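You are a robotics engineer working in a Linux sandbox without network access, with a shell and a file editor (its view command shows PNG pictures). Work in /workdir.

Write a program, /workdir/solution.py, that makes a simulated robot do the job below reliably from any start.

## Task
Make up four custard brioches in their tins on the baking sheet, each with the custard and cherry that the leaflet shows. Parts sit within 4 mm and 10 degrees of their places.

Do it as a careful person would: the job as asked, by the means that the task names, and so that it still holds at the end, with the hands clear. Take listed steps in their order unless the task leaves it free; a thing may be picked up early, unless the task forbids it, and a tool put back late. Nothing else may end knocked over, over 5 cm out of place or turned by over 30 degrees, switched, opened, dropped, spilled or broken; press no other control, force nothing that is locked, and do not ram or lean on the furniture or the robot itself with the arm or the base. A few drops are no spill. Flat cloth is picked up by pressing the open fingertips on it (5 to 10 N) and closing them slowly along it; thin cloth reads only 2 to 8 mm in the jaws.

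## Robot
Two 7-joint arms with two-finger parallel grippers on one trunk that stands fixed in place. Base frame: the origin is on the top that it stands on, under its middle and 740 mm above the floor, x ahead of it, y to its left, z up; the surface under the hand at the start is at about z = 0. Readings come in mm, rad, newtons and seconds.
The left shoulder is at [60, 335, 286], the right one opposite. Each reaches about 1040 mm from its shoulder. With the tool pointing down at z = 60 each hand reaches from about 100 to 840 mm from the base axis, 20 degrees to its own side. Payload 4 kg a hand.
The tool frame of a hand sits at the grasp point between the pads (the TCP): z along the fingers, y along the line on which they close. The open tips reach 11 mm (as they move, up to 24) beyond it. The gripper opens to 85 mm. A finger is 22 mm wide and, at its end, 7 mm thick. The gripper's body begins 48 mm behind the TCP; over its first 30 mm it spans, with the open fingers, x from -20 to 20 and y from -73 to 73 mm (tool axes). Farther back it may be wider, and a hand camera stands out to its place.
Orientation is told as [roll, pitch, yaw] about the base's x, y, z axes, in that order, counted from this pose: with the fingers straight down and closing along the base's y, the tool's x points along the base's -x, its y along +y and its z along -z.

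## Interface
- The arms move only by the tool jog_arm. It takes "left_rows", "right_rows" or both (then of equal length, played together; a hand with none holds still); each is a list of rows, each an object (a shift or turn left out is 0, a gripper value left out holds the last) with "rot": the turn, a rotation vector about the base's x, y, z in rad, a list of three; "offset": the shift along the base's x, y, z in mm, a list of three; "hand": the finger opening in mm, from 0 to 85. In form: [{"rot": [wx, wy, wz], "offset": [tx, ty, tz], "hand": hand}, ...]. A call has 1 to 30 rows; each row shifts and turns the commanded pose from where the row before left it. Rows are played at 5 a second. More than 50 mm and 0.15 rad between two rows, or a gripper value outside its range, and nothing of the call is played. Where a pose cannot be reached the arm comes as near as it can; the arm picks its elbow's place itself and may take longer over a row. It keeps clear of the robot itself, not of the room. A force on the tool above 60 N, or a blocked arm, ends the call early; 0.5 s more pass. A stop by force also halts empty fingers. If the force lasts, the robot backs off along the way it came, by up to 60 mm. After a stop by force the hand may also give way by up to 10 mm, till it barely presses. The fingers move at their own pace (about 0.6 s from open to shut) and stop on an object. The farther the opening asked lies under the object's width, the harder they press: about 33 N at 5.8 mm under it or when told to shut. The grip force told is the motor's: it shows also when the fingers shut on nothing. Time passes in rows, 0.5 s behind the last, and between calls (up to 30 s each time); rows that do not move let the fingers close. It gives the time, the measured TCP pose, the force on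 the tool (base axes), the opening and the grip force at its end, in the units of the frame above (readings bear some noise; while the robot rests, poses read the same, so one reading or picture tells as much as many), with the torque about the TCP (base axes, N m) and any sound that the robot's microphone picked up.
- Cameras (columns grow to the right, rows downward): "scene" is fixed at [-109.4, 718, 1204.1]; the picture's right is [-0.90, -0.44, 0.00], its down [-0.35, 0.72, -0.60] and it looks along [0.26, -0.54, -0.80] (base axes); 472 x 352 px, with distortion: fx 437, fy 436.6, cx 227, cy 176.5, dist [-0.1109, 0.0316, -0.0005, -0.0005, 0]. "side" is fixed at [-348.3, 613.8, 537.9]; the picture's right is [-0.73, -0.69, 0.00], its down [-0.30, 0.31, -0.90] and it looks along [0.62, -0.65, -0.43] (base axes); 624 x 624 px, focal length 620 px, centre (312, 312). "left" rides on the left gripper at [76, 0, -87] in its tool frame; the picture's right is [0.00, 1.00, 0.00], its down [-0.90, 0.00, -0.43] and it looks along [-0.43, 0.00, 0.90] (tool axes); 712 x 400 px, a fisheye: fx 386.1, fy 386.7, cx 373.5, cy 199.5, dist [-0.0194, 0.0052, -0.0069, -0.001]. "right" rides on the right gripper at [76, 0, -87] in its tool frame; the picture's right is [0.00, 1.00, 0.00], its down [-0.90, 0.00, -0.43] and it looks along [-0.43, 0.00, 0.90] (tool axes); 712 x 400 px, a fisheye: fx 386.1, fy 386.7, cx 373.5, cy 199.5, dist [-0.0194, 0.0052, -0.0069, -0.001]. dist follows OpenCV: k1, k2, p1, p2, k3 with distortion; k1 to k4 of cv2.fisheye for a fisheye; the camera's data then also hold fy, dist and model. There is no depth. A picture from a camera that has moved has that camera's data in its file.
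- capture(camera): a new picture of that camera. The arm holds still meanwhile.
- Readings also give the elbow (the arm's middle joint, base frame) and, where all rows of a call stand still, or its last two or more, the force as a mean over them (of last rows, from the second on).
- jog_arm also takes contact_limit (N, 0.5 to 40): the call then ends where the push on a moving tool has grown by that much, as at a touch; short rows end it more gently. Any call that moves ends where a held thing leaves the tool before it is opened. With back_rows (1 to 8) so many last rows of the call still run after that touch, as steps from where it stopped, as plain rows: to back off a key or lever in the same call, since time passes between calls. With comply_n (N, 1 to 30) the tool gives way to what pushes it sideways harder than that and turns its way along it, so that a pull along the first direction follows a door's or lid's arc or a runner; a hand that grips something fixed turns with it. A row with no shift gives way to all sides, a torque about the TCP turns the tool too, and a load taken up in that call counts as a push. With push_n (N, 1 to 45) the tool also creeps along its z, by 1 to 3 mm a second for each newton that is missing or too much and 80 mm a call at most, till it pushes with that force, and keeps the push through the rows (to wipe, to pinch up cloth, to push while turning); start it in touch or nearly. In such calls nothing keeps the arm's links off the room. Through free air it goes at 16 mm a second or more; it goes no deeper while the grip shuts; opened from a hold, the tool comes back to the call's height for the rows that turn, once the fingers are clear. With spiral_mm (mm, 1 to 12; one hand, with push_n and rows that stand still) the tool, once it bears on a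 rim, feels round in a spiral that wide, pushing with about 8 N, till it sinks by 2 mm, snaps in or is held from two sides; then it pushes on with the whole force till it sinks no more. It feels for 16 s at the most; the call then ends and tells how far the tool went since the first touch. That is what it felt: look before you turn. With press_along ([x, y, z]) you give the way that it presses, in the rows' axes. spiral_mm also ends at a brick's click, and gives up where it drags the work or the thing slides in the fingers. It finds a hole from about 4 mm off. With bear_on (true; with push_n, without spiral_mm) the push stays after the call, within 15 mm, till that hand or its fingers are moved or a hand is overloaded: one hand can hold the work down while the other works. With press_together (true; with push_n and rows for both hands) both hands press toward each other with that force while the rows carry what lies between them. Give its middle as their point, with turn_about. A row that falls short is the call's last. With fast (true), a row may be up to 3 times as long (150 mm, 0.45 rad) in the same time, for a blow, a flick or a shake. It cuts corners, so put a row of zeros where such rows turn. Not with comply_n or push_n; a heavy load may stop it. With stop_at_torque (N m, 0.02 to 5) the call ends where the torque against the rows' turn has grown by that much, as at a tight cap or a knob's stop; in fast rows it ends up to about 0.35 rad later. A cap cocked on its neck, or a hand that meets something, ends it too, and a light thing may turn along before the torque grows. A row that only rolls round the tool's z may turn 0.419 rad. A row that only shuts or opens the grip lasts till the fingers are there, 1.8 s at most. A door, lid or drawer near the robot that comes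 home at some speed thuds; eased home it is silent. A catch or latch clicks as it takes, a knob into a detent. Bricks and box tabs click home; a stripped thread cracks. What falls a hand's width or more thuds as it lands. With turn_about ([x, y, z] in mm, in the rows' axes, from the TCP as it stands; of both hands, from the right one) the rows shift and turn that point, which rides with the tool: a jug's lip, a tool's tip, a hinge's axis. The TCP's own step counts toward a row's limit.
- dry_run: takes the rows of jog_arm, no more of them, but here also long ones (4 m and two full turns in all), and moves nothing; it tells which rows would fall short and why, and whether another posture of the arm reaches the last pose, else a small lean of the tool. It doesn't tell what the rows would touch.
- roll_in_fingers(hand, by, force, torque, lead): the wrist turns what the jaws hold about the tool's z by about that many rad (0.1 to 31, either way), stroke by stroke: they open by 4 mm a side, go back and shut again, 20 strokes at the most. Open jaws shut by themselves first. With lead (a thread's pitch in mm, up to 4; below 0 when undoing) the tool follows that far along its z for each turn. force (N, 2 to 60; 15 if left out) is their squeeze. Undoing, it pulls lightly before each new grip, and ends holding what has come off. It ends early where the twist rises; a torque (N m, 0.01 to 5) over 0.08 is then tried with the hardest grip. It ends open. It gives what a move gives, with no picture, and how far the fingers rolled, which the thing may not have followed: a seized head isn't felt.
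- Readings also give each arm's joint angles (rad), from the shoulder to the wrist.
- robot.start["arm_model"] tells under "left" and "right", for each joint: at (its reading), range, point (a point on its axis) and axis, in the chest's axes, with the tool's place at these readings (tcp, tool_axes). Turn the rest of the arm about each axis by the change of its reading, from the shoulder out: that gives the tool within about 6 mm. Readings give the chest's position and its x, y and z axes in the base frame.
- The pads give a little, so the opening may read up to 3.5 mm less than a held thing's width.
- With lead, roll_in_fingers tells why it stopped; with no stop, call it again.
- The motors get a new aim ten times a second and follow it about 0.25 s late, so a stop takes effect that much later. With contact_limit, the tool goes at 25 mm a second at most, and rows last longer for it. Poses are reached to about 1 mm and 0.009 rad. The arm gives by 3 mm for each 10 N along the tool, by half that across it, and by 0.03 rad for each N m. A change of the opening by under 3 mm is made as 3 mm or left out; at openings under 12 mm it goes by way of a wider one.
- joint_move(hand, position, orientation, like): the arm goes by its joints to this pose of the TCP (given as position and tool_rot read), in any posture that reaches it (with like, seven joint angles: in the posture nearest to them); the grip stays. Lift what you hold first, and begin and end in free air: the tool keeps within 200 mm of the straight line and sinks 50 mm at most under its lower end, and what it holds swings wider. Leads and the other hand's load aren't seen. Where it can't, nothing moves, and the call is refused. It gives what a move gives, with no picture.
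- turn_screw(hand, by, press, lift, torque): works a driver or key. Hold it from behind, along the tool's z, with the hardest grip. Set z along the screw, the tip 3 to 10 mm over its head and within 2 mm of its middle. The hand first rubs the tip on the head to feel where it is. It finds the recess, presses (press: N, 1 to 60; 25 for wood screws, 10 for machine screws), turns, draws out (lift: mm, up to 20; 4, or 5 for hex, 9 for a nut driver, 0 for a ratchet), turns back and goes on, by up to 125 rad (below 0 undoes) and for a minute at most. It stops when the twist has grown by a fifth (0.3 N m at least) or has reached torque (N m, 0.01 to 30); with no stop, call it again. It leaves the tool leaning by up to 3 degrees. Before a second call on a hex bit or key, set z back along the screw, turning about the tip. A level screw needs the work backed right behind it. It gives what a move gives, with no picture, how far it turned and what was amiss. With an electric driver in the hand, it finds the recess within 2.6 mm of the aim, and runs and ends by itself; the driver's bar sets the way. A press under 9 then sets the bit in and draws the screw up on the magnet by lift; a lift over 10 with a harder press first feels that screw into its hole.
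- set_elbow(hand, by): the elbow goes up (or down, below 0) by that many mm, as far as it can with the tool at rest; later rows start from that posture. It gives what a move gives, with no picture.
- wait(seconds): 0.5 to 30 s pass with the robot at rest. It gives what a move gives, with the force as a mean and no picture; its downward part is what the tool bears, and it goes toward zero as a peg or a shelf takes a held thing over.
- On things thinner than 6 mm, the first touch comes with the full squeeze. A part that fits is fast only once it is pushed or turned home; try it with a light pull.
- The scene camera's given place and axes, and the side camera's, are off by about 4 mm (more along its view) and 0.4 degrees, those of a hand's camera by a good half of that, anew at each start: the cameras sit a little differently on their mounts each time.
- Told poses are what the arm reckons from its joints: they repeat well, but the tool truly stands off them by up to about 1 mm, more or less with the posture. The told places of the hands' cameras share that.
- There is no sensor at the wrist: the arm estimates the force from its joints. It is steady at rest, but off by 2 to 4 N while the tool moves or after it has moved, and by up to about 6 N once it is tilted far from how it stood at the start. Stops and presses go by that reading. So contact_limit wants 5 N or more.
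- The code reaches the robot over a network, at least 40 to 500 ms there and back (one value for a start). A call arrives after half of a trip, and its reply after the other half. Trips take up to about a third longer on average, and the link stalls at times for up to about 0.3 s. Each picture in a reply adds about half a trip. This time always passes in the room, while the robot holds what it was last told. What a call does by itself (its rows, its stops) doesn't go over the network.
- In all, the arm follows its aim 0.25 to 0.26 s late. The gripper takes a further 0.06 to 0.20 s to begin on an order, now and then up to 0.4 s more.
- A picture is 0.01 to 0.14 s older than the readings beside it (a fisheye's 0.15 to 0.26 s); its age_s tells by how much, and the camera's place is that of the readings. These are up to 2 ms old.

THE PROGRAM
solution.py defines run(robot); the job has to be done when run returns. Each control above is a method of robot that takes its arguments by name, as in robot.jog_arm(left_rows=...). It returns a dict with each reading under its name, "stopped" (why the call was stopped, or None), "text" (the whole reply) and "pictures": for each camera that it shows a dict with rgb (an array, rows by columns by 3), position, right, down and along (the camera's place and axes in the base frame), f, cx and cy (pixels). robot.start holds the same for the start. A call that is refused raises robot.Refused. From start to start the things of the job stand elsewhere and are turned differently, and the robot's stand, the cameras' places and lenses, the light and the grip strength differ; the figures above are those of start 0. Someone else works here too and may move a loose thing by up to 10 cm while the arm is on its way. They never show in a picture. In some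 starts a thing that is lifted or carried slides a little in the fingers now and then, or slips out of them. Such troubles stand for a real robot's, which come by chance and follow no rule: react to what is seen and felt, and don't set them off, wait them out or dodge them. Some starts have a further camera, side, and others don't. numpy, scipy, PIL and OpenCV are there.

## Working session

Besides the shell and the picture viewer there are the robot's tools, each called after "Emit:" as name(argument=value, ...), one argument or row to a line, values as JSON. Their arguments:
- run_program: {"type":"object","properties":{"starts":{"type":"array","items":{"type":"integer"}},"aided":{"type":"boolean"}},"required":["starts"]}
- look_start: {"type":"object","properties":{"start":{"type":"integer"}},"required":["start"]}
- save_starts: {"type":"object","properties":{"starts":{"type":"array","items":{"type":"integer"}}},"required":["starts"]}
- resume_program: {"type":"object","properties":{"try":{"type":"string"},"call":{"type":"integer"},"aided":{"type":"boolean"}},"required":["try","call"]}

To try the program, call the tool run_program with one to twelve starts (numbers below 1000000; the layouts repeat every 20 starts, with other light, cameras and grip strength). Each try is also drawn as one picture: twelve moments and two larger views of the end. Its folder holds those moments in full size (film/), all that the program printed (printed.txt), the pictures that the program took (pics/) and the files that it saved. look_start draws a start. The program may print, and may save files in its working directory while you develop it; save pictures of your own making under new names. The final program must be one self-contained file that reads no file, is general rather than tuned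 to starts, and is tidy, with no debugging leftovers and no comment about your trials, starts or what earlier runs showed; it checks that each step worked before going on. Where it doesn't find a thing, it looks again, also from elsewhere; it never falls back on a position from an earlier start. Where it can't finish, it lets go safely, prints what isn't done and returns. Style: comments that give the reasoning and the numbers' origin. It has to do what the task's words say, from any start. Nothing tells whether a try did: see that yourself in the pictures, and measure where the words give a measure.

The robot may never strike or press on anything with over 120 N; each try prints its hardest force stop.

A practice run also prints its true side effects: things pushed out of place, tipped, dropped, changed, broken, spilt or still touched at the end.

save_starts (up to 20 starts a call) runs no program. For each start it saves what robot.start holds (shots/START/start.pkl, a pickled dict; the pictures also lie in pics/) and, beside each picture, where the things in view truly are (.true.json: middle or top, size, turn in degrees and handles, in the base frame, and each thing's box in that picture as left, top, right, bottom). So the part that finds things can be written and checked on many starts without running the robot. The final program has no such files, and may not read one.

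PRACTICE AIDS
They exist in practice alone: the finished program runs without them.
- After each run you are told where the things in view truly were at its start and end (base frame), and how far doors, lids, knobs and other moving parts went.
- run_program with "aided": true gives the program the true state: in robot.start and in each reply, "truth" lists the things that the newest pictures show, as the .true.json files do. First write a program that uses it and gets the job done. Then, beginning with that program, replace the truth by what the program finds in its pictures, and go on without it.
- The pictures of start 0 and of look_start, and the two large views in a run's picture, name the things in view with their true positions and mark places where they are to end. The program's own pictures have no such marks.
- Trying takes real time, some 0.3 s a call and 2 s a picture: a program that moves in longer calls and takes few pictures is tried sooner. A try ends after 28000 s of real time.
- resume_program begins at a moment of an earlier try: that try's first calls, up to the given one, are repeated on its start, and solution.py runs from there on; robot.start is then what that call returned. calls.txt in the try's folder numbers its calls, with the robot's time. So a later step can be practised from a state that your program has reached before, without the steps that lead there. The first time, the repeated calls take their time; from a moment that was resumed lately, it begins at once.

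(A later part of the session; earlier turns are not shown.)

```bash
cd /workdir && cat src/g_job.py src/x_log.py src/x_trace.py
```

```text
# ----------------------------------------------------------------------------------------- the job

# Rows of survey poses for the left hand (x, z, pitch, the y's); the right hand keeps 630 mm to its
# right. From each the camera sees about 350 x 500 mm of the table, so together they overlap on all
# that the arms can reach. The second set is for another try from elsewhere.
SURVEYS = [[(442, 227, 0.25, (50, 260, 470)), (271, 219, 0.445, (470, 260, 50))],
           [(410, 190, 0.2, (10, 160, 400, 600)), (300, 190, 0.55, (600, 400, 160, 10))]]
TOUCH = 7.0  # N: the least that ends a descent without the force reading's drift doing so
TRIES = 8  # moves spent on one part before it is given up


class Job:
    def __init__(self, robot):
        self.robot, self.readings = robot, dict(robot.start)
        self.arms = [Arm(robot, self.readings, name) for name in ("left", "right")]
        self.arm = self.arms[0]  # the one at work; the other one rests
        self.scene = Scene()
        self.planner = Planner(self.scene, self.arms)
        self.grip = None  # the stance in which the held part was taken, with that part as it now sits
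        self.sighted = None  # the held part as the camera last made it out, in the tool frame
        self.surveys = itertools.cycle(SURVEYS)

    # ---- moving

    @property
    def load(self):
        return self.grip and self.grip.load

    def move(self, poses, **options):
        arrived = self.arm.follow(poses, **options)
        if self.grip and not self.arm.feels_load() and not self.measure_load(self.look()):
            self.let_go()
            raise Setback("the part has slipped out of the fingers")
        return arrived

    def rise(self):
        above = self.planner.aloft(self.arm.pose, self.arm.opening, self.load, room=2.0)
        above = shifted(self.arm.pose, 50 * UP) if above is None else above
        if apart(above, self.arm.pose) > 2:
            self.move([above], step=15)

    def travel(self, goal, opening=None):
        """Go to a pose above `goal`: first straight up, then across."""
        arm = self.arm
        widest = max(opening or 0, arm.opening)
        route = self.planner.route(arm, arm.pose, goal, widest, self.load)
        if route is None:
            raise Setback("there is no clear way")
        if route[0][2] > arm.pose[2] + 4:
            self.move(route[:1], step=15)
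        if not self.move(route[1:], opening=opening):
            raise Setback("the arm didn't get there")

    def park(self):
        arm = self.arm
        if not arm.resting:
            try:
                self.travel(arm.rest, 85.0)
            except Setback:  # high up and over the board's middle, any turn is free
                high = np.array([330, arm.pose[1], 220, *arm.pose[3:]])
                arm.follow([shifted(arm.pose, 60 * UP), high, arm.rest], opening=85.0)
        if not arm.elbow_out:
            arm.turn_elbow_out()

    def choose(self, stances):
        """The first of these stances that the robot confirms it can get to; its arm takes over the work."""
        for stance in itertools.islice(stances, 12):
            if stance.arm is not self.arm:
                self.park()
                self.arm = stance.arm
            opening = self.arm.opening if self.grip else max(stance.opening, self.arm.opening)
            route = self.planner.route(self.arm, self.arm.pose, stance.pose, opening, self.load)
            if route and self.arm.can_follow(route + [stance.pose]):
                return stance
        return None

    # ---- looking

    def look(self):
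        view = self.arm.look()
        self.scene.held = self.load and self.load.out_of_frame(view.tool_at, view.tool_axes)
        return view

    def look_around(self, point, distance=190):
        """Views of this point from three places side by side, as far as they can be reached."""
        views = []
        for aside in (-70, 0, 70):
            stance = self.choose(self.planner.viewpoints(point, distance, aside, self.arm))
            if stance:
                self.travel(stance.pose, stance.opening)
                views.append(self.look())
        if not views:
            raise Setback("there is nowhere to look from")
        return views

    def sweep(self, left, right):
        """Move both hands at once, high over the table."""
        count = max(len(spaced([arm.pose, goal], 45)) for arm, goal in zip(self.arms, (left, right)))
        rows = {}
        for arm, goal in zip(self.arms, (left, right)):
            rows[f"{arm.name}_rows"] = arm.rows([*np.linspace(arm.pose, goal, count + 1)[1:], goal])
            rows[f"{arm.name}_rows"][0]["hand"] = 85.0
            arm.yaw = goal[3]
        self.readings.update(self.robot.jog_arm(**rows))

    def survey(self):
        """Picture the whole table with both cameras and find everything on it. Tells whether it could."""
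        views = {arm: [] for arm in self.arms}
        for x, z, pitch, ys in next(self.surveys):
            for y in ys:
                self.sweep(np.array([x, y, z, 0, pitch]), np.array([x, y - 630, z, 0, pitch]))
                for arm in self.arms:
                    views[arm].append(arm.look())
        self.sweep(*(arm.rest for arm in self.arms))
        for arm, own in views.items():
            if not arm.lens.mount.any():
                arm.lens = calibrate(own)
                for view in own:
                    view.correct(arm.lens)
        views = sum(views.values(), [])
        if not self.scene.find_furniture(views):
            return False
        self.scene.loose = []
        self.scene.search(views, self.scene.board.centre, np.inf)
        return True

    def check_sheet(self):
        """Look the sheet over, and take out of the stacks what isn't in its place. Tells whether all was."""
        scene = self.scene
        views = self.look_around(scene.sheet.centre + 40 * UP, 240)
        if scene.refit_sheet(views, (5, 3, 2, 1.5)) < FOUND:
            self.park()
            self.survey()
            views = self.look_around(scene.sheet.centre + 40 * UP, 240)
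        count = sum(map(len, scene.stacks))
        for k, stack in enumerate(scene.stacks):
            if stack and not scene.check_top(k, views):
                close = self.look_around(stack[-1].centre)
                while stack and not scene.check_top(k, close):
                    stack.pop()
        scene.refresh(views, scene.sheet.centre, 200)
        return count == sum(map(len, scene.stacks))

    def examine(self, part):
        """Work out from close by just how a part lies."""
        views = self.look_around(part.centre)
        self.scene.refresh(views, part.centre, 80)
        found = part in self.scene.loose and self.scene.identify(part.colour, part.centre, views, [part])
        if found and found.score > part.score - 0.03:
            part.take_over(found)
        part.tell_ends(views)

    def measure_load(self, view):
        """Follow any slide in the fingers, and tell whether the part is still there.

        Only changes since the last sighting are used, as those are free of the model's errors.
        """
        before, at, axes = self.sighted, view.tool_at, view.tool_axes
        guess = before.out_of_frame(at, axes)
        now = self.scene.fit(guess, [view], near(guess, 4, 0.25), (7, 5, 4, 3, 2, 1.5, 1.5, 1), [self.scene.held])
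        if now.score < FOUND:
            return False
        load, self.sighted = self.load, now.in_frame(at, axes)
        if before.score:
            load.centre = load.centre + self.sighted.centre - before.centre
            # Its lean is measured to about 0.05 rad; a cherry's doesn't show.
            if load.kind is not CHERRY and np.linalg.norm(self.sighted.axis - before.axis) > 0.1:
                load.axis = unit(load.axis + self.sighted.axis - before.axis)
            self.scene.held = load.out_of_frame(at, axes)
        return True

    # ---- taking and leaving

    def take(self, part, place, seating):
        """Grip a loose part and lift it. Tells whether it is held so that it can go straight to its place."""
        scene, examined, seen = self.scene, False, False
        for _ in range(5):
            if not part.stands and not examined:
                self.examine(part)
                examined, seen = True, False
            if part not in scene.loose:
                raise Setback(f"the {part} isn't where it was")
            grip = self.choose(self.planner.grips(part, place, True, self.arm)) if seating and part.stands else None
            direct = grip is not None
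            grip = grip or self.choose(self.planner.grips(part, place, False, self.arm))
            if grip is None:
                raise Setback(f"there is no way to grip the {part}")
            above = self.planner.aloft(grip.pose, grip.opening, room=2.0)
            # What the camera saw from within this distance is as good as what it would see from there.
            if seen and apart(self.arm.pose, above) < 25:
                self.travel(grip.pose, grip.opening)
                self.close_on(part, grip)
                return direct
            self.travel(grip.pose, grip.opening)
            view = self.look()
            scene.refresh([view], part.centre, 80)
            if not examined:
                part.tell_ends([view])
            seen = True
        raise Setback(f"the {part} looks different each time")

    def close_on(self, part, grip):
        arm = self.arm
        if not arm.follow([grip.pose], step=10, contact_limit=TOUCH):
            raise Setback(f"the fingers met something beside the {part}")
        arm.trim(grip.pose)
        if not arm.pinch(part.kind):
            arm.set_opening(grip.opening)
            raise Setback(f"the fingers didn't get hold of the {part}")
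        self.scene.loose.remove(part)
        load = part.in_frame(arm.reading("position"), arm.axes)
        load.centre[1] = 0.0  # the jaws have centred it
        self.grip = replace(grip, load=load)
        self.sighted = load.moved(load.centre, load.axis)
        self.sighted.score = 0.0  # nothing to compare the first sighting with
        self.measure_load(self.look())
        self.rise()

    def let_go(self):
        self.grip = self.scene.held = None

    def releases(self, k, seating):
        scene, load = self.scene, self.load
        place = scene.place(k, load.colour)
        if not seating:
            here = load.out_of_frame(self.arm.reading("position"), self.arm.axes)
            return self.planner.releases(self.grip, None, self.planner.spots(here, place))
        if scene.stacks[k]:
            # Aim at the hollow as it is, but up to 1 mm toward the ring, so that offsets don't add up.
            off = (scene.stacks[k][-1].centre - place.centre) * [1, 1, 0]
            place.centre += off - unit(off) * min(np.linalg.norm(off), 1.0)
        return self.planner.releases(self.grip, place, [])

    def leave(self, k, seating):
        """Set the held part into its seat on ring k, or else on a free spot. Tells whether it was seated."""
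        scene, arm, looked_at = self.scene, self.arm, None
        for _ in range(5):
            release = self.choose(self.releases(k, True)) if seating else None
            seating = release is not None
            release = release or self.choose(self.releases(k, False))
            if release is None:
                raise Setback(f"there is nowhere to put the {self.load}")
            part = self.load.out_of_frame(release.pose[:3], attitude(release.pose))
            if looked_at is not None and np.linalg.norm(part.centre - looked_at) < 25:
                self.set_down(release)
                break
            # From 40 mm past it, the camera looks steeply down on the place, clear of what is held.
            above = self.planner.aloft(release.pose, arm.opening, self.load)
            past = shifted(release.pose if above is None else above, 40 * level(release.pose[3]))
            route = self.planner.route(arm, arm.pose, past, arm.opening, self.load)
            self.travel(past if route and arm.can_follow(route) else release.pose)
            view, looked_at = self.look(), part.centre
            self.measure_load(view)
            if seating:
                on_sheet = scene.refit_sheet([view], (4, 3, 2, 1.5)) > FOUND
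                if not (scene.check_top(k, [view]) if scene.stacks[k] else on_sheet):
                    raise Setback(f"the seat for the {self.load} isn't as it was")
            else:
                scene.refresh([view], part.centre, 80)
        else:
            raise Setback(f"the place for the {self.load} looks different each time")
        if seating:
            scene.stacks[k].append(scene.place(k, part.colour))
        else:
            kind = part.kind
            tilt = 0.0 if part.tilt < kind.rights + 0.1 or kind is CHERRY else kind.lying
            axis = np.cos(tilt) * UP + np.sin(tilt) * level(heading_of(part.axis))
            scene.loose.append(part.moved([*part.centre[:2], BOARD_TOP + kind.depth(axis)], axis))
        self.rise()
        if seating and not scene.check_top(k, [self.look()]):
            raise Setback(f"the {part} doesn't sit right")
        return seating

    def set_down(self, release):
        self.travel(release.pose)
        self.arm.trim(np.array([*release.pose[:2], self.arm.pose[2], *release.pose[3:]]))
        # A touch within the last 4 mm is the part reaching its seat early, after a slide in the fingers.
        if not self.move([release.pose], step=10, contact_limit=TOUCH) and apart(self.arm.pose, release.pose) > 4:
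            raise Setback(f"the {self.load} met something on its way down")
        self.arm.set_opening(release.opening)
        self.let_go()

    # ---- the order of work

    def advance(self, k):
        """One move toward the next part on ring k: seat it, stand it up, or clear a stray off the sheet."""
        scene = self.scene
        colour = RECIPES[k][len(scene.stacks[k])]
        place = scene.place(k, colour)
        strays = [p for p in scene.loose if scene.sheet.outside(p.centre) < 0]
        parts = strays or [p for p in scene.loose if p.colour == colour]
        if not parts:
            self.park()
            self.survey()
            return
        # Those that stand go first, which leaves more room for standing the others up.
        part = min(parts, key=lambda p: (p.colour == colour, p.score < PLAIN[p.colour] - 0.1, not p.stands,
                                         np.linalg.norm(p.centre - place.centre)))
        self.leave(k, self.take(part, place, part.colour == colour and len(strays) < 2))

    def recover(self, k):
        """After a setback: free the hand, then see how things stand where it happened."""
        scene = self.scene
        self.rise()
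        point = self.arm.pose[:3] * [1, 1, 0] + 25 * UP
        if self.grip:
            self.leave(k, False)
        if scene.sheet.outside(point) > 40:
            scene.refresh(self.look_around(point, 230), point, 200)
        if scene.sheet.outside(point) <= 40 or not scene.complete:
            self.check_sheet()
        if not scene.complete:  # what has gone astray may be in the way anywhere
            self.park()
            self.survey()

    def work(self):
        for self.arm in self.arms:
            if not self.arm.elbow_out:
                self.arm.follow([self.arm.rest])
                self.arm.turn_elbow_out()
        if not any(self.survey() for _ in range(3)):
            return
        stacks, tries, troubled = self.scene.stacks, dict.fromkeys(itertools.product(range(4), repeat=2), 0), False
        for _ in range(4 * len(tries) + 2 * TRIES):
            # The leaflet's order: all tins, all dough, all custard, all cherries, each the silver ones first.
            due = [(layer, k) for (layer, k), count in tries.items() if len(stacks[k]) == layer and count < TRIES]
            try:
                if troubled:
                    self.recover(due[0][1] if due else 0)
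                elif not due:
                    if self.check_sheet():
                        return
                else:
                    tries[due[0]] += 1
                    if not self.arm.elbow_out:
                        self.park()
                    self.advance(due[0][1])
                troubled = False
            except Setback as setback:
                print(f"Taking stock: {setback}.")
                troubled = bool(self.grip) or not troubled

    def finish(self):
        """Leave nothing in the fingers, take the hands away and tell what is missing."""
        if self.grip:
            self.arm.follow([shifted(self.arm.pose, -(self.arm.pose[2] - 10) * UP)], step=10, contact_limit=TOUCH)
            self.arm.set_opening(self.grip.opening)
            self.let_go()
        if self.scene.sheet:
            self.park()
        lacking = [f"{Part(colour, UP, UP)} on ring {k + 1}"
                   for k, (recipe, stack) in enumerate(zip(RECIPES, self.scene.stacks)) for colour in recipe[len(stack):]]
        print("Not done: " + ", ".join(lacking) + "." if lacking else "All four brioches are made up.")


def run(robot):
    job = Job(robot)
    try:
        job.work()
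    except robot.Refused as refusal:
        print(f"The robot refused a call: {refusal}")
    finally:
        job.finish()


# ======================= dev only =======================
import pickle, time, traceback
LOGF=open('log.txt','w')
def log(*a):
    print(*a,file=LOGF); LOGF.flush()
def rr(v,n=1): return np.round(np.array(v,float),n).tolist()
class Proxy:
    def __init__(s,robot):
        s.r=robot; s.start=robot.start; s.Refused=robot.Refused; s.last=dict(robot.start); s.log=[]; s.truth=robot.start.get('truth'); s.n=0; s.tag=''
    def __getattr__(s,name):
        f=getattr(s.r,name)
        def g(**k):
            s.n+=1
            try: r=f(**k)
            except s.Refused as e:
                log('   REFUSED',name,e); raise
            if name=='capture':
                h=k['camera'];p=r['pictures'][h]; s.truth=r.get('truth')
                s.log.append({'cam':h,'tag':s.tag,'n':s.n,'pic':{a:v for a,v in p.items() if a!='rgb'},'r':{a:v for a,v in s.last.items() if a not in('pictures','text','truth','arm_model')},'truth':r.get('truth'),'pose':np.zeros(5)})
                pickle.dump(s.log,open('log.pkl','wb'))
            elif name=='dry_run':
                if 'fall short' in r['text']: log('   #%d dry:'%s.n,r['text'][:200])
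            else:
                s.last.update(r)
                extra=[l for l in r['text'].split('\n') if 'sound' in l.lower() or 'heard' in l.lower() or 'short' in l.lower()]
                if r['stopped'] or extra: log('   #%d %s STOP'%(s.n,name),r['stopped'],extra)
            return r
        return g

_run=run
_P=None
def _fmt(x):
    if isinstance(x,Part): return '%s@%s t%d az%d s%.2f'%(x,rr(x.centre),np.degrees(x.tilt),np.degrees(heading_of(x.axis)),x.score)
    if isinstance(x,Stance): return '%s %s o%d c%.1f'%(x.arm.name,rr(x.pose,2),x.opening,x.cost)
    if isinstance(x,np.ndarray): return str(rr(x,2))
    if isinstance(x,(list,tuple)): return '[%d]'%len(x)
    if isinstance(x,float): return '%.2f'%x
    if isinstance(x,(View,)) or hasattr(x,'__next__'): return ''
    return str(x)
_depth=[0]
def _trace(cls,name,after=None,enter=True,tag=False):
    f=getattr(cls,name)
    def g(self,*a,**k):
        if enter: log(' '*_depth[0]+'#%d t%.0f %s'%(_P.n,_P.last['time_s'],name),*[_fmt(x) for x in a])
        old=_P.tag
        if tag: _P.tag=name
        _depth[0]+=1
        try: r=f(self,*a,**k)
        except Setback as e:
            if not getattr(e,'logged',0): log(' '*_depth[0]+'!! SETBACK',e); e.logged=1
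            raise
        finally: _depth[0]-=1; _P.tag=old
        if after: log(' '*_depth[0]+' %s ->'%name,after(self,r,*a))
        return r
    setattr(cls,name,g)
def _true(p):
    T=[t for t in (_P.truth or []) if p.kind.name.split()[0] in t['name'] and (p.kind is DOUGH or p.colour in t['name'])]
    if not T: return ''
    t=min(T,key=lambda t:np.linalg.norm(np.array(t['centre'])-p.centre))
    return ' [true err %s tilt %d]'%(rr(p.centre-t['centre']),t['tilt'])
for _n in('advance','recover','check_sheet','park','leave','finish'): _trace(Job,_n,tag=True)
_trace(Job,'survey',lambda s,r:str(r)+''.join('\n      '+_fmt(p) for p in s.scene.loose),tag=True)
_trace(Job,'take',tag=True)
_trace(Job,'examine',lambda s,r,p:_fmt(p)+_true(p),tag=True)
_trace(Arm,'firmness',lambda s,r:'w%.1f f%.2f'%(s.opening,r),enter=False)
_trace(Job,'close_on',lambda s,r,p,g:'w%.1f f%.1f'%(s.arm.opening,s.arm.reading('grip_force')),tag=True)
_trace(Job,'set_down',lambda s,r,g:'miss %s'%rr(s.arm.pose-g.pose,2),tag=True)
_trace(Job,'measure_load',lambda s,r,v:'load %s %s seen %s %s s%.2f w%.1f f%.1f'%(rr(s.load.centre),rr(s.load.axis,2),rr(s.sighted.centre),rr(s.sighted.axis,2),s.sighted.score,s.arm.opening,s.arm.reading('grip_force'))+_true(s.scene.held),enter=False)
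_trace(Scene,'refresh',lambda s,r,v,pt,rad:'; '.join(_fmt(p)+_true(p) for p in s.loose if np.linalg.norm((p.centre-pt)[:2])<rad)+' lacking '+str({c:s.lacking(c) for c in KINDS if s.lacking(c)}),enter=False)
_trace(Scene,'refit_sheet',lambda s,r,*a:'%.2f %s %.1f'%(r,rr(s.sheet.centre[:2]),np.degrees(s.sheet.heading)),enter=False)
_fits=[]
_fit=Scene.fit
def _fit2(s,*a,**k):
    r=_fit(s,*a,**k); _fits.append(r); del _fits[:-2]; return r
Scene.fit=_fit2
_trace(Scene,'check_top',lambda s,r,k,v:'%s %s n%d off %s s%.2f tilt %.1f s%.2f'%(r,_fits[0],len(v),rr((_fits[0].centre-s.ring(k))[:2]),_fits[0].score,np.degrees(_fits[1].tilt),_fits[1].score)+_true(_fits[0]),enter=False)
_trace(Part,'dimple',lambda s,r,v:'%s %.2f'%(s,r),enter=False)
def run(robot):
    global _P
    _P=Proxy(robot)
    try: _run(_P)
    except BaseException:
        log(traceback.format_exc()); raise
    finally:
        log('END calls',_P.n,'pics',len(_P.log),'time',_P.last['time_s'],'cpu',time.process_time())
```

```bash
cd /workdir && cat tab.txt | head -70; ls runs | tail -30
```

```text
== start 0 ['scene', 'right', 'left', 'side'] [443.2, 122.1, 326.3] [458.5, -292.4, 325.4] [0.0, -0.0, 285.7] 16
    black fluted tin [385.0, 245.0, 25.0] [58.0, 58.0, 25.0] 153.0 0 [12.0, 37.0]
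    black fluted tin [505.0, 180.0, 25.0] [58.0, 58.0, 25.0] -53.0 0 [12.0, 37.0]
    green candied cherry [240.0, -280.0, 21.0] [19.0, 19.0, 17.0] -90.0 0 [12.0, 29.0]
    hollowed dough ball [185.0, 147.0, 32.0] [49.0, 49.0, 40.0] 7.0 0 [12.0, 52.0]
    hollowed dough ball [276.0, -401.0, 32.0] [49.0, 49.0, 40.0] -122.0 0 [12.0, 52.0]
    hollowed dough ball [461.0, -552.0, 32.0] [49.0, 49.0, 40.0] 157.0 0 [12.0, 52.0]
    hollowed dough ball [476.0, 275.0, 32.0] [49.0, 49.0, 40.0] -15.0 0 [12.0, 52.0]
    red candied cherry [240.0, -345.0, 21.0] [19.0, 19.0, 17.0] -90.0 0 [12.0, 29.0]
    red candied cherry [300.0, -280.0, 21.0] [19.0, 19.0, 17.0] -90.0 0 [12.0, 29.0]
    ringed baking sheet [345.0, -100.0, 19.0] [220.0, 220.0, 13.0] -90.0 0 [12.0, 25.0]
    set chocolate custard [348.0, -417.0, 23.0] [26.0, 26.0, 22.0] -135.0 0 [12.0, 34.0]
    set chocolate custard [368.0, -354.0, 23.0] [26.0, 26.0, 22.0] 28.0 0 [12.0, 34.0]
    set vanilla custard [465.0, -245.0, 23.0] [26.0, 26.0, 22.0] -80.0 0 [12.0, 34.0]
    set vanilla custard [470.0, -344.0, 23.0] [26.0, 26.0, 22.0] -46.0 0 [12.0, 34.0]
    silver fluted tin [165.0, 40.0, 19.0] [58.0, 58.0, 25.0] -173.0 26 [-7.0, 44.0]
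    silver fluted tin [270.0, 357.0, 25.0] [58.0, 58.0, 25.0] -177.0 0 [12.0, 37.0]
== start 1 ['scene', 'right', 'left', 'side'] [445.0, 114.6, 282.5] [498.1, -380.5, 250.5] [-0.1, -0.1, 285.7] 16
    black fluted tin [201.0, 327.0, 25.0] [58.0, 58.0, 25.0] -89.0 0 [12.0, 37.0]
    black fluted tin [522.0, 236.0, 20.0] [58.0, 58.0, 25.0] -38.0 65 [-17.0, 58.0]
    green candied cherry [223.0, -272.0, 21.0] [19.0, 19.0, 17.0] -91.0 0 [12.0, 29.0]
    hollowed dough ball [312.0, -472.0, 32.0] [49.0, 49.0, 40.0] 37.0 0 [12.0, 52.0]
    hollowed dough ball [317.0, 307.0, 32.0] [49.0, 49.0, 40.0] -109.0 0 [12.0, 52.0]
    hollowed dough ball [474.0, 155.0, 32.0] [49.0, 49.0, 40.0] 97.0 0 [12.0, 52.0]
    hollowed dough ball [484.0, -435.0, 32.0] [49.0, 49.0, 40.0] 56.0 0 [12.0, 52.0]
    red candied cherry [222.0, -337.0, 21.0] [19.0, 19.0, 17.0] -91.0 0 [12.0, 29.0]
    red candied cherry [283.0, -273.0, 21.0] [19.0, 19.0, 17.0] -91.0 0 [12.0, 29.0]
    ringed baking sheet [331.0, -94.0, 19.0] [220.0, 220.0, 13.0] -91.0 0 [12.0, 25.0]
    set chocolate custard [287.0, -584.0, 13.0] [26.0, 26.0, 22.0] -175.0 90 [-3.0, 29.0]
    set chocolate custard [361.0, -341.0, 23.0] [26.0, 26.0, 22.0] -114.0 0 [12.0, 34.0]
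    set vanilla custard [235.0, -408.0, 23.0] [26.0, 26.0, 22.0] -110.0 0 [12.0, 34.0]
    set vanilla custard [488.0, -65.0, 23.0] [26.0, 26.0, 22.0] -7.0 0 [12.0, 34.0]
    silver fluted tin [176.0, 214.0, 25.0] [58.0, 58.0, 25.0] 11.0 0 [12.0, 37.0]
    silver fluted tin [419.0, 353.0, 25.0] [58.0, 58.0, 25.0] -58.0 0 [12.0, 37.0]
== start 2 ['scene', 'right', 'left', 'side'] [539.7, 64.0, 345.5] [441.3, -401.2, 251.3] [0.1, -0.1, 285.6] 16
    black fluted tin [237.0, 85.0, 25.0] [58.0, 58.0, 25.0] -62.0 0 [12.0, 37.0]
    black fluted tin [397.0, 275.0, 25.0] [58.0, 58.0, 25.0] 139.0 0 [12.0, 37.0]
    green candied cherry [240.0, -280.0, 21.0] [19.0, 19.0, 17.0] -90.0 0 [12.0, 29.0]
    hollowed dough ball [220.0, -494.0, 32.0] [49.0, 49.0, 40.0] -79.0 0 [12.0, 52.0]
    hollowed dough ball [303.0, -547.0, 32.0] [49.0, 49.0, 40.0] -106.0 0 [12.0, 52.0]
    hollowed dough ball [366.0, 386.0, 22.0] [49.0, 49.0, 40.0] 118.0 62 [-14.0, 58.0]
    hollowed dough ball [498.0, 194.0, 32.0] [49.0, 49.0, 40.0] -5.0 0 [12.0, 52.0]
    red candied cherry [240.0, -345.0, 21.0] [19.0, 19.0, 17.0] -90.0 0 [12.0, 29.0]
    red candied cherry [300.0, -280.0, 21.0] [19.0, 19.0, 17.0] -90.0 0 [12.0, 29.0]
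    ringed baking sheet [345.0, -100.0, 19.0] [220.0, 220.0, 13.0] -90.0 0 [12.0, 25.0]
    set chocolate custard [183.0, -305.0, 23.0] [26.0, 26.0, 22.0] 46.0 0 [12.0, 34.0]
    set chocolate custard [372.0, -331.0, 23.0] [26.0, 26.0, 22.0] -130.0 0 [12.0, 34.0]
    set vanilla custard [490.0, -73.0, 23.0] [26.0, 26.0, 22.0] -18.0 0 [12.0, 34.0]
    set vanilla custard [509.0, -375.0, 23.0] [26.0, 26.0, 22.0] 72.0 0 [12.0, 34.0]
    silver fluted tin [167.0, -39.0, 19.0] [58.0, 58.0, 25.0] 109.0 28 [-10.0, 48.0]
    silver fluted tin [249.0, 268.0, 25.0] [58.0, 58.0, 25.0] -27.0 0 [12.0, 37.0]
== start 3 ['scene', 'right', 'left', 'side'] [388.8, 245.2, 296.0] [443.4, -121.2, 315.5] [-0.1, -0.0, 285.7] 16
    black fluted tin [324.0, 257.0, 25.0] [58.0, 58.0, 25.0] 96.0 0 [12.0, 37.0]
    black fluted tin [460.0, 407.0, 25.0] [58.0, 58.0, 25.0] -52.0 0 [12.0, 37.0]
    green candied cherry [240.0, -80.0, 21.0] [19.0, 19.0, 17.0] -90.0 0 [12.0, 29.0]
    hollowed dough ball [207.0, 261.0, 32.0] [49.0, 49.0, 40.0] 137.0 0 [12.0, 52.0]
    hollowed dough ball [324.0, 424.0, 32.0] [49.0, 49.0, 40.0] 101.0 0 [12.0, 52.0]
    hollowed dough ball [452.0, -310.0, 32.0] [49.0, 49.0, 40.0] 25.0 0 [12.0, 52.0]
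    hollowed dough ball [465.0, -147.0, 32.0] [49.0, 49.0, 40.0] -8.0 0 [12.0, 52.0]
    red candied cherry [240.0, -145.0, 21.0] [19.0, 19.0, 17.0] -90.0 0 [12.0, 29.0]
    red candied cherry [300.0, -80.0, 21.0] [19.0, 19.0, 17.0] -90.0 0 [12.0, 29.0]
    ringed baking sheet [345.0, 100.0, 19.0] [220.0, 220.0, 13.0] -90.0 0 [12.0, 25.0]
    set chocolate custard [249.0, -220.0, 23.0] [26.0, 26.0, 22.0] 114.0 0 [12.0, 34.0]
    set chocolate custard [454.0, -211.0, 23.0] [26.0, 26.0, 22.0] 105.0 0 [12.0, 34.0]
    set vanilla custard [367.0, -193.0, 23.0] [26.0, 26.0, 22.0] 2.0 0 [12.0, 34.0]
    set vanilla custard [493.0, 51.0, 23.0] [26.0, 26.0, 22.0] -129.0 0 [12.0, 34.0]
    silver fluted tin [167.0, 114.0, 19.0] [58.0, 58.0, 25.0] -17.0 29 [-9.0, 47.0]
    silver fluted tin [297.0, 540.0, 25.0] [58.0, 58.0, 25.0] 170.0 0 [12.0, 37.0]
== start 4 ['scene', 'right', 'left', 'side'] [439.5, 132.9, 310.5] [404.0, -221.6, 286.6] [0.1, 0.0, 285.9] 16
    black fluted tin [185.0, 201.0, 25.0] [58.0, 58.0, 25.0] -108.0 0 [12.0, 37.0]
011_start201
011_start205
012_start200
012_start201
012_start205
013_start200
013_start205
014_start200
014_start201
014_start205
014_start220
015_start240
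015_start260
015_start280
015_start300
015_start320
015_start340
016_start240
016_start280
016_start300
016_start340
017_start240
017_start280
017_start340
018_start201
018_start202
018_start203
018_start204
018_start205
018_start240
```

```bash
cd /workdir && grep -n -E "SETBACK|STOP|advance|recover|END" runs/018_start201/log.txt | cut -c1-200 | head -120
```

```text
20:#21 t42 advance 0
33:#45 t89 advance 1
47:#72 t130 advance 2
62:#103 t180 advance 3
80:#140 t233 advance 3
93:#166 t268 advance 0
108:#195 t306 advance 1
123:#220 t342 advance 2
137:  !! SETBACK the dough ball doesn't sit right
138:#246 t379 recover 3
146:#255 t387 advance 3
165:#295 t443 advance 0
184:#328 t485 advance 1
199:#353 t523 advance 2
217:#387 t569 advance 3
228:   !! SETBACK the part has slipped out of the fingers
229:#414 t606 recover 3
231:#423 t614 advance 3
248:#463 t672 advance 3
260:  !! SETBACK the seat for the chocolate custard isn't as it was
261:#480 t698 recover 3
290:#543 t776 advance 3
300:   #564 jog_arm STOP stopped in row 1 (right hand): the held thing left the tool; the commanded pose is now the measured one []
304:  !! SETBACK the part has slipped out of the fingers
305:#571 t853 recover 3
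307:#580 t860 advance 3
328:  !! SETBACK the place for the black tin looks different each time
329:#623 t913 recover 3
338:#647 t940 advance 3
351:#669 t972 advance 3
374:  !! SETBACK the place for the dough ball looks different each time
375:#718 t1025 recover 3
387:  !! SETBACK the place for the dough ball looks different each time
388:#738 t1040 recover 3
400:  !! SETBACK the place for the dough ball looks different each time
401:#758 t1054 recover 3
413:  !! SETBACK the place for the dough ball looks different each time
414:#778 t1068 recover 3
427:  !! SETBACK the place for the dough ball looks different each time
428:#801 t1086 recover 3
442:  !! SETBACK the place for the dough ball looks different each time
443:#827 t1108 recover 3
455:  !! SETBACK the place for the dough ball looks different each time
456:#847 t1122 recover 3
468:  !! SETBACK the place for the dough ball looks different each time
469:#867 t1137 recover 3
482:  !! SETBACK the place for the dough ball looks different each time
483:#890 t1156 recover 3
496:  !! SETBACK the place for the dough ball looks different each time
497:#913 t1175 recover 3
510:  !! SETBACK the place for the dough ball looks different each time
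511:#936 t1193 recover 3
523:  !! SETBACK the place for the dough ball looks different each time
524:#956 t1207 recover 3
537:  !! SETBACK the place for the dough ball looks different each time
538:#979 t1225 recover 3
550:  !! SETBACK the place for the dough ball looks different each time
551:#999 t1239 recover 3
564:  !! SETBACK the place for the dough ball looks different each time
565:#1022 t1258 recover 3
571:  !! SETBACK the part has slipped out of the fingers
572:#1033 t1267 advance 3
583:#1053 t1298 advance 3
601:#1102 t1373 advance 3
616:#1132 t1412 advance 3
631:#1157 t1446 advance 0
648:#1190 t1496 advance 1
664:#1223 t1541 advance 2
678:#1248 t1574 advance 3
704:END calls 1293 pics 265 time 1636.8 cpu 206.4557377
```

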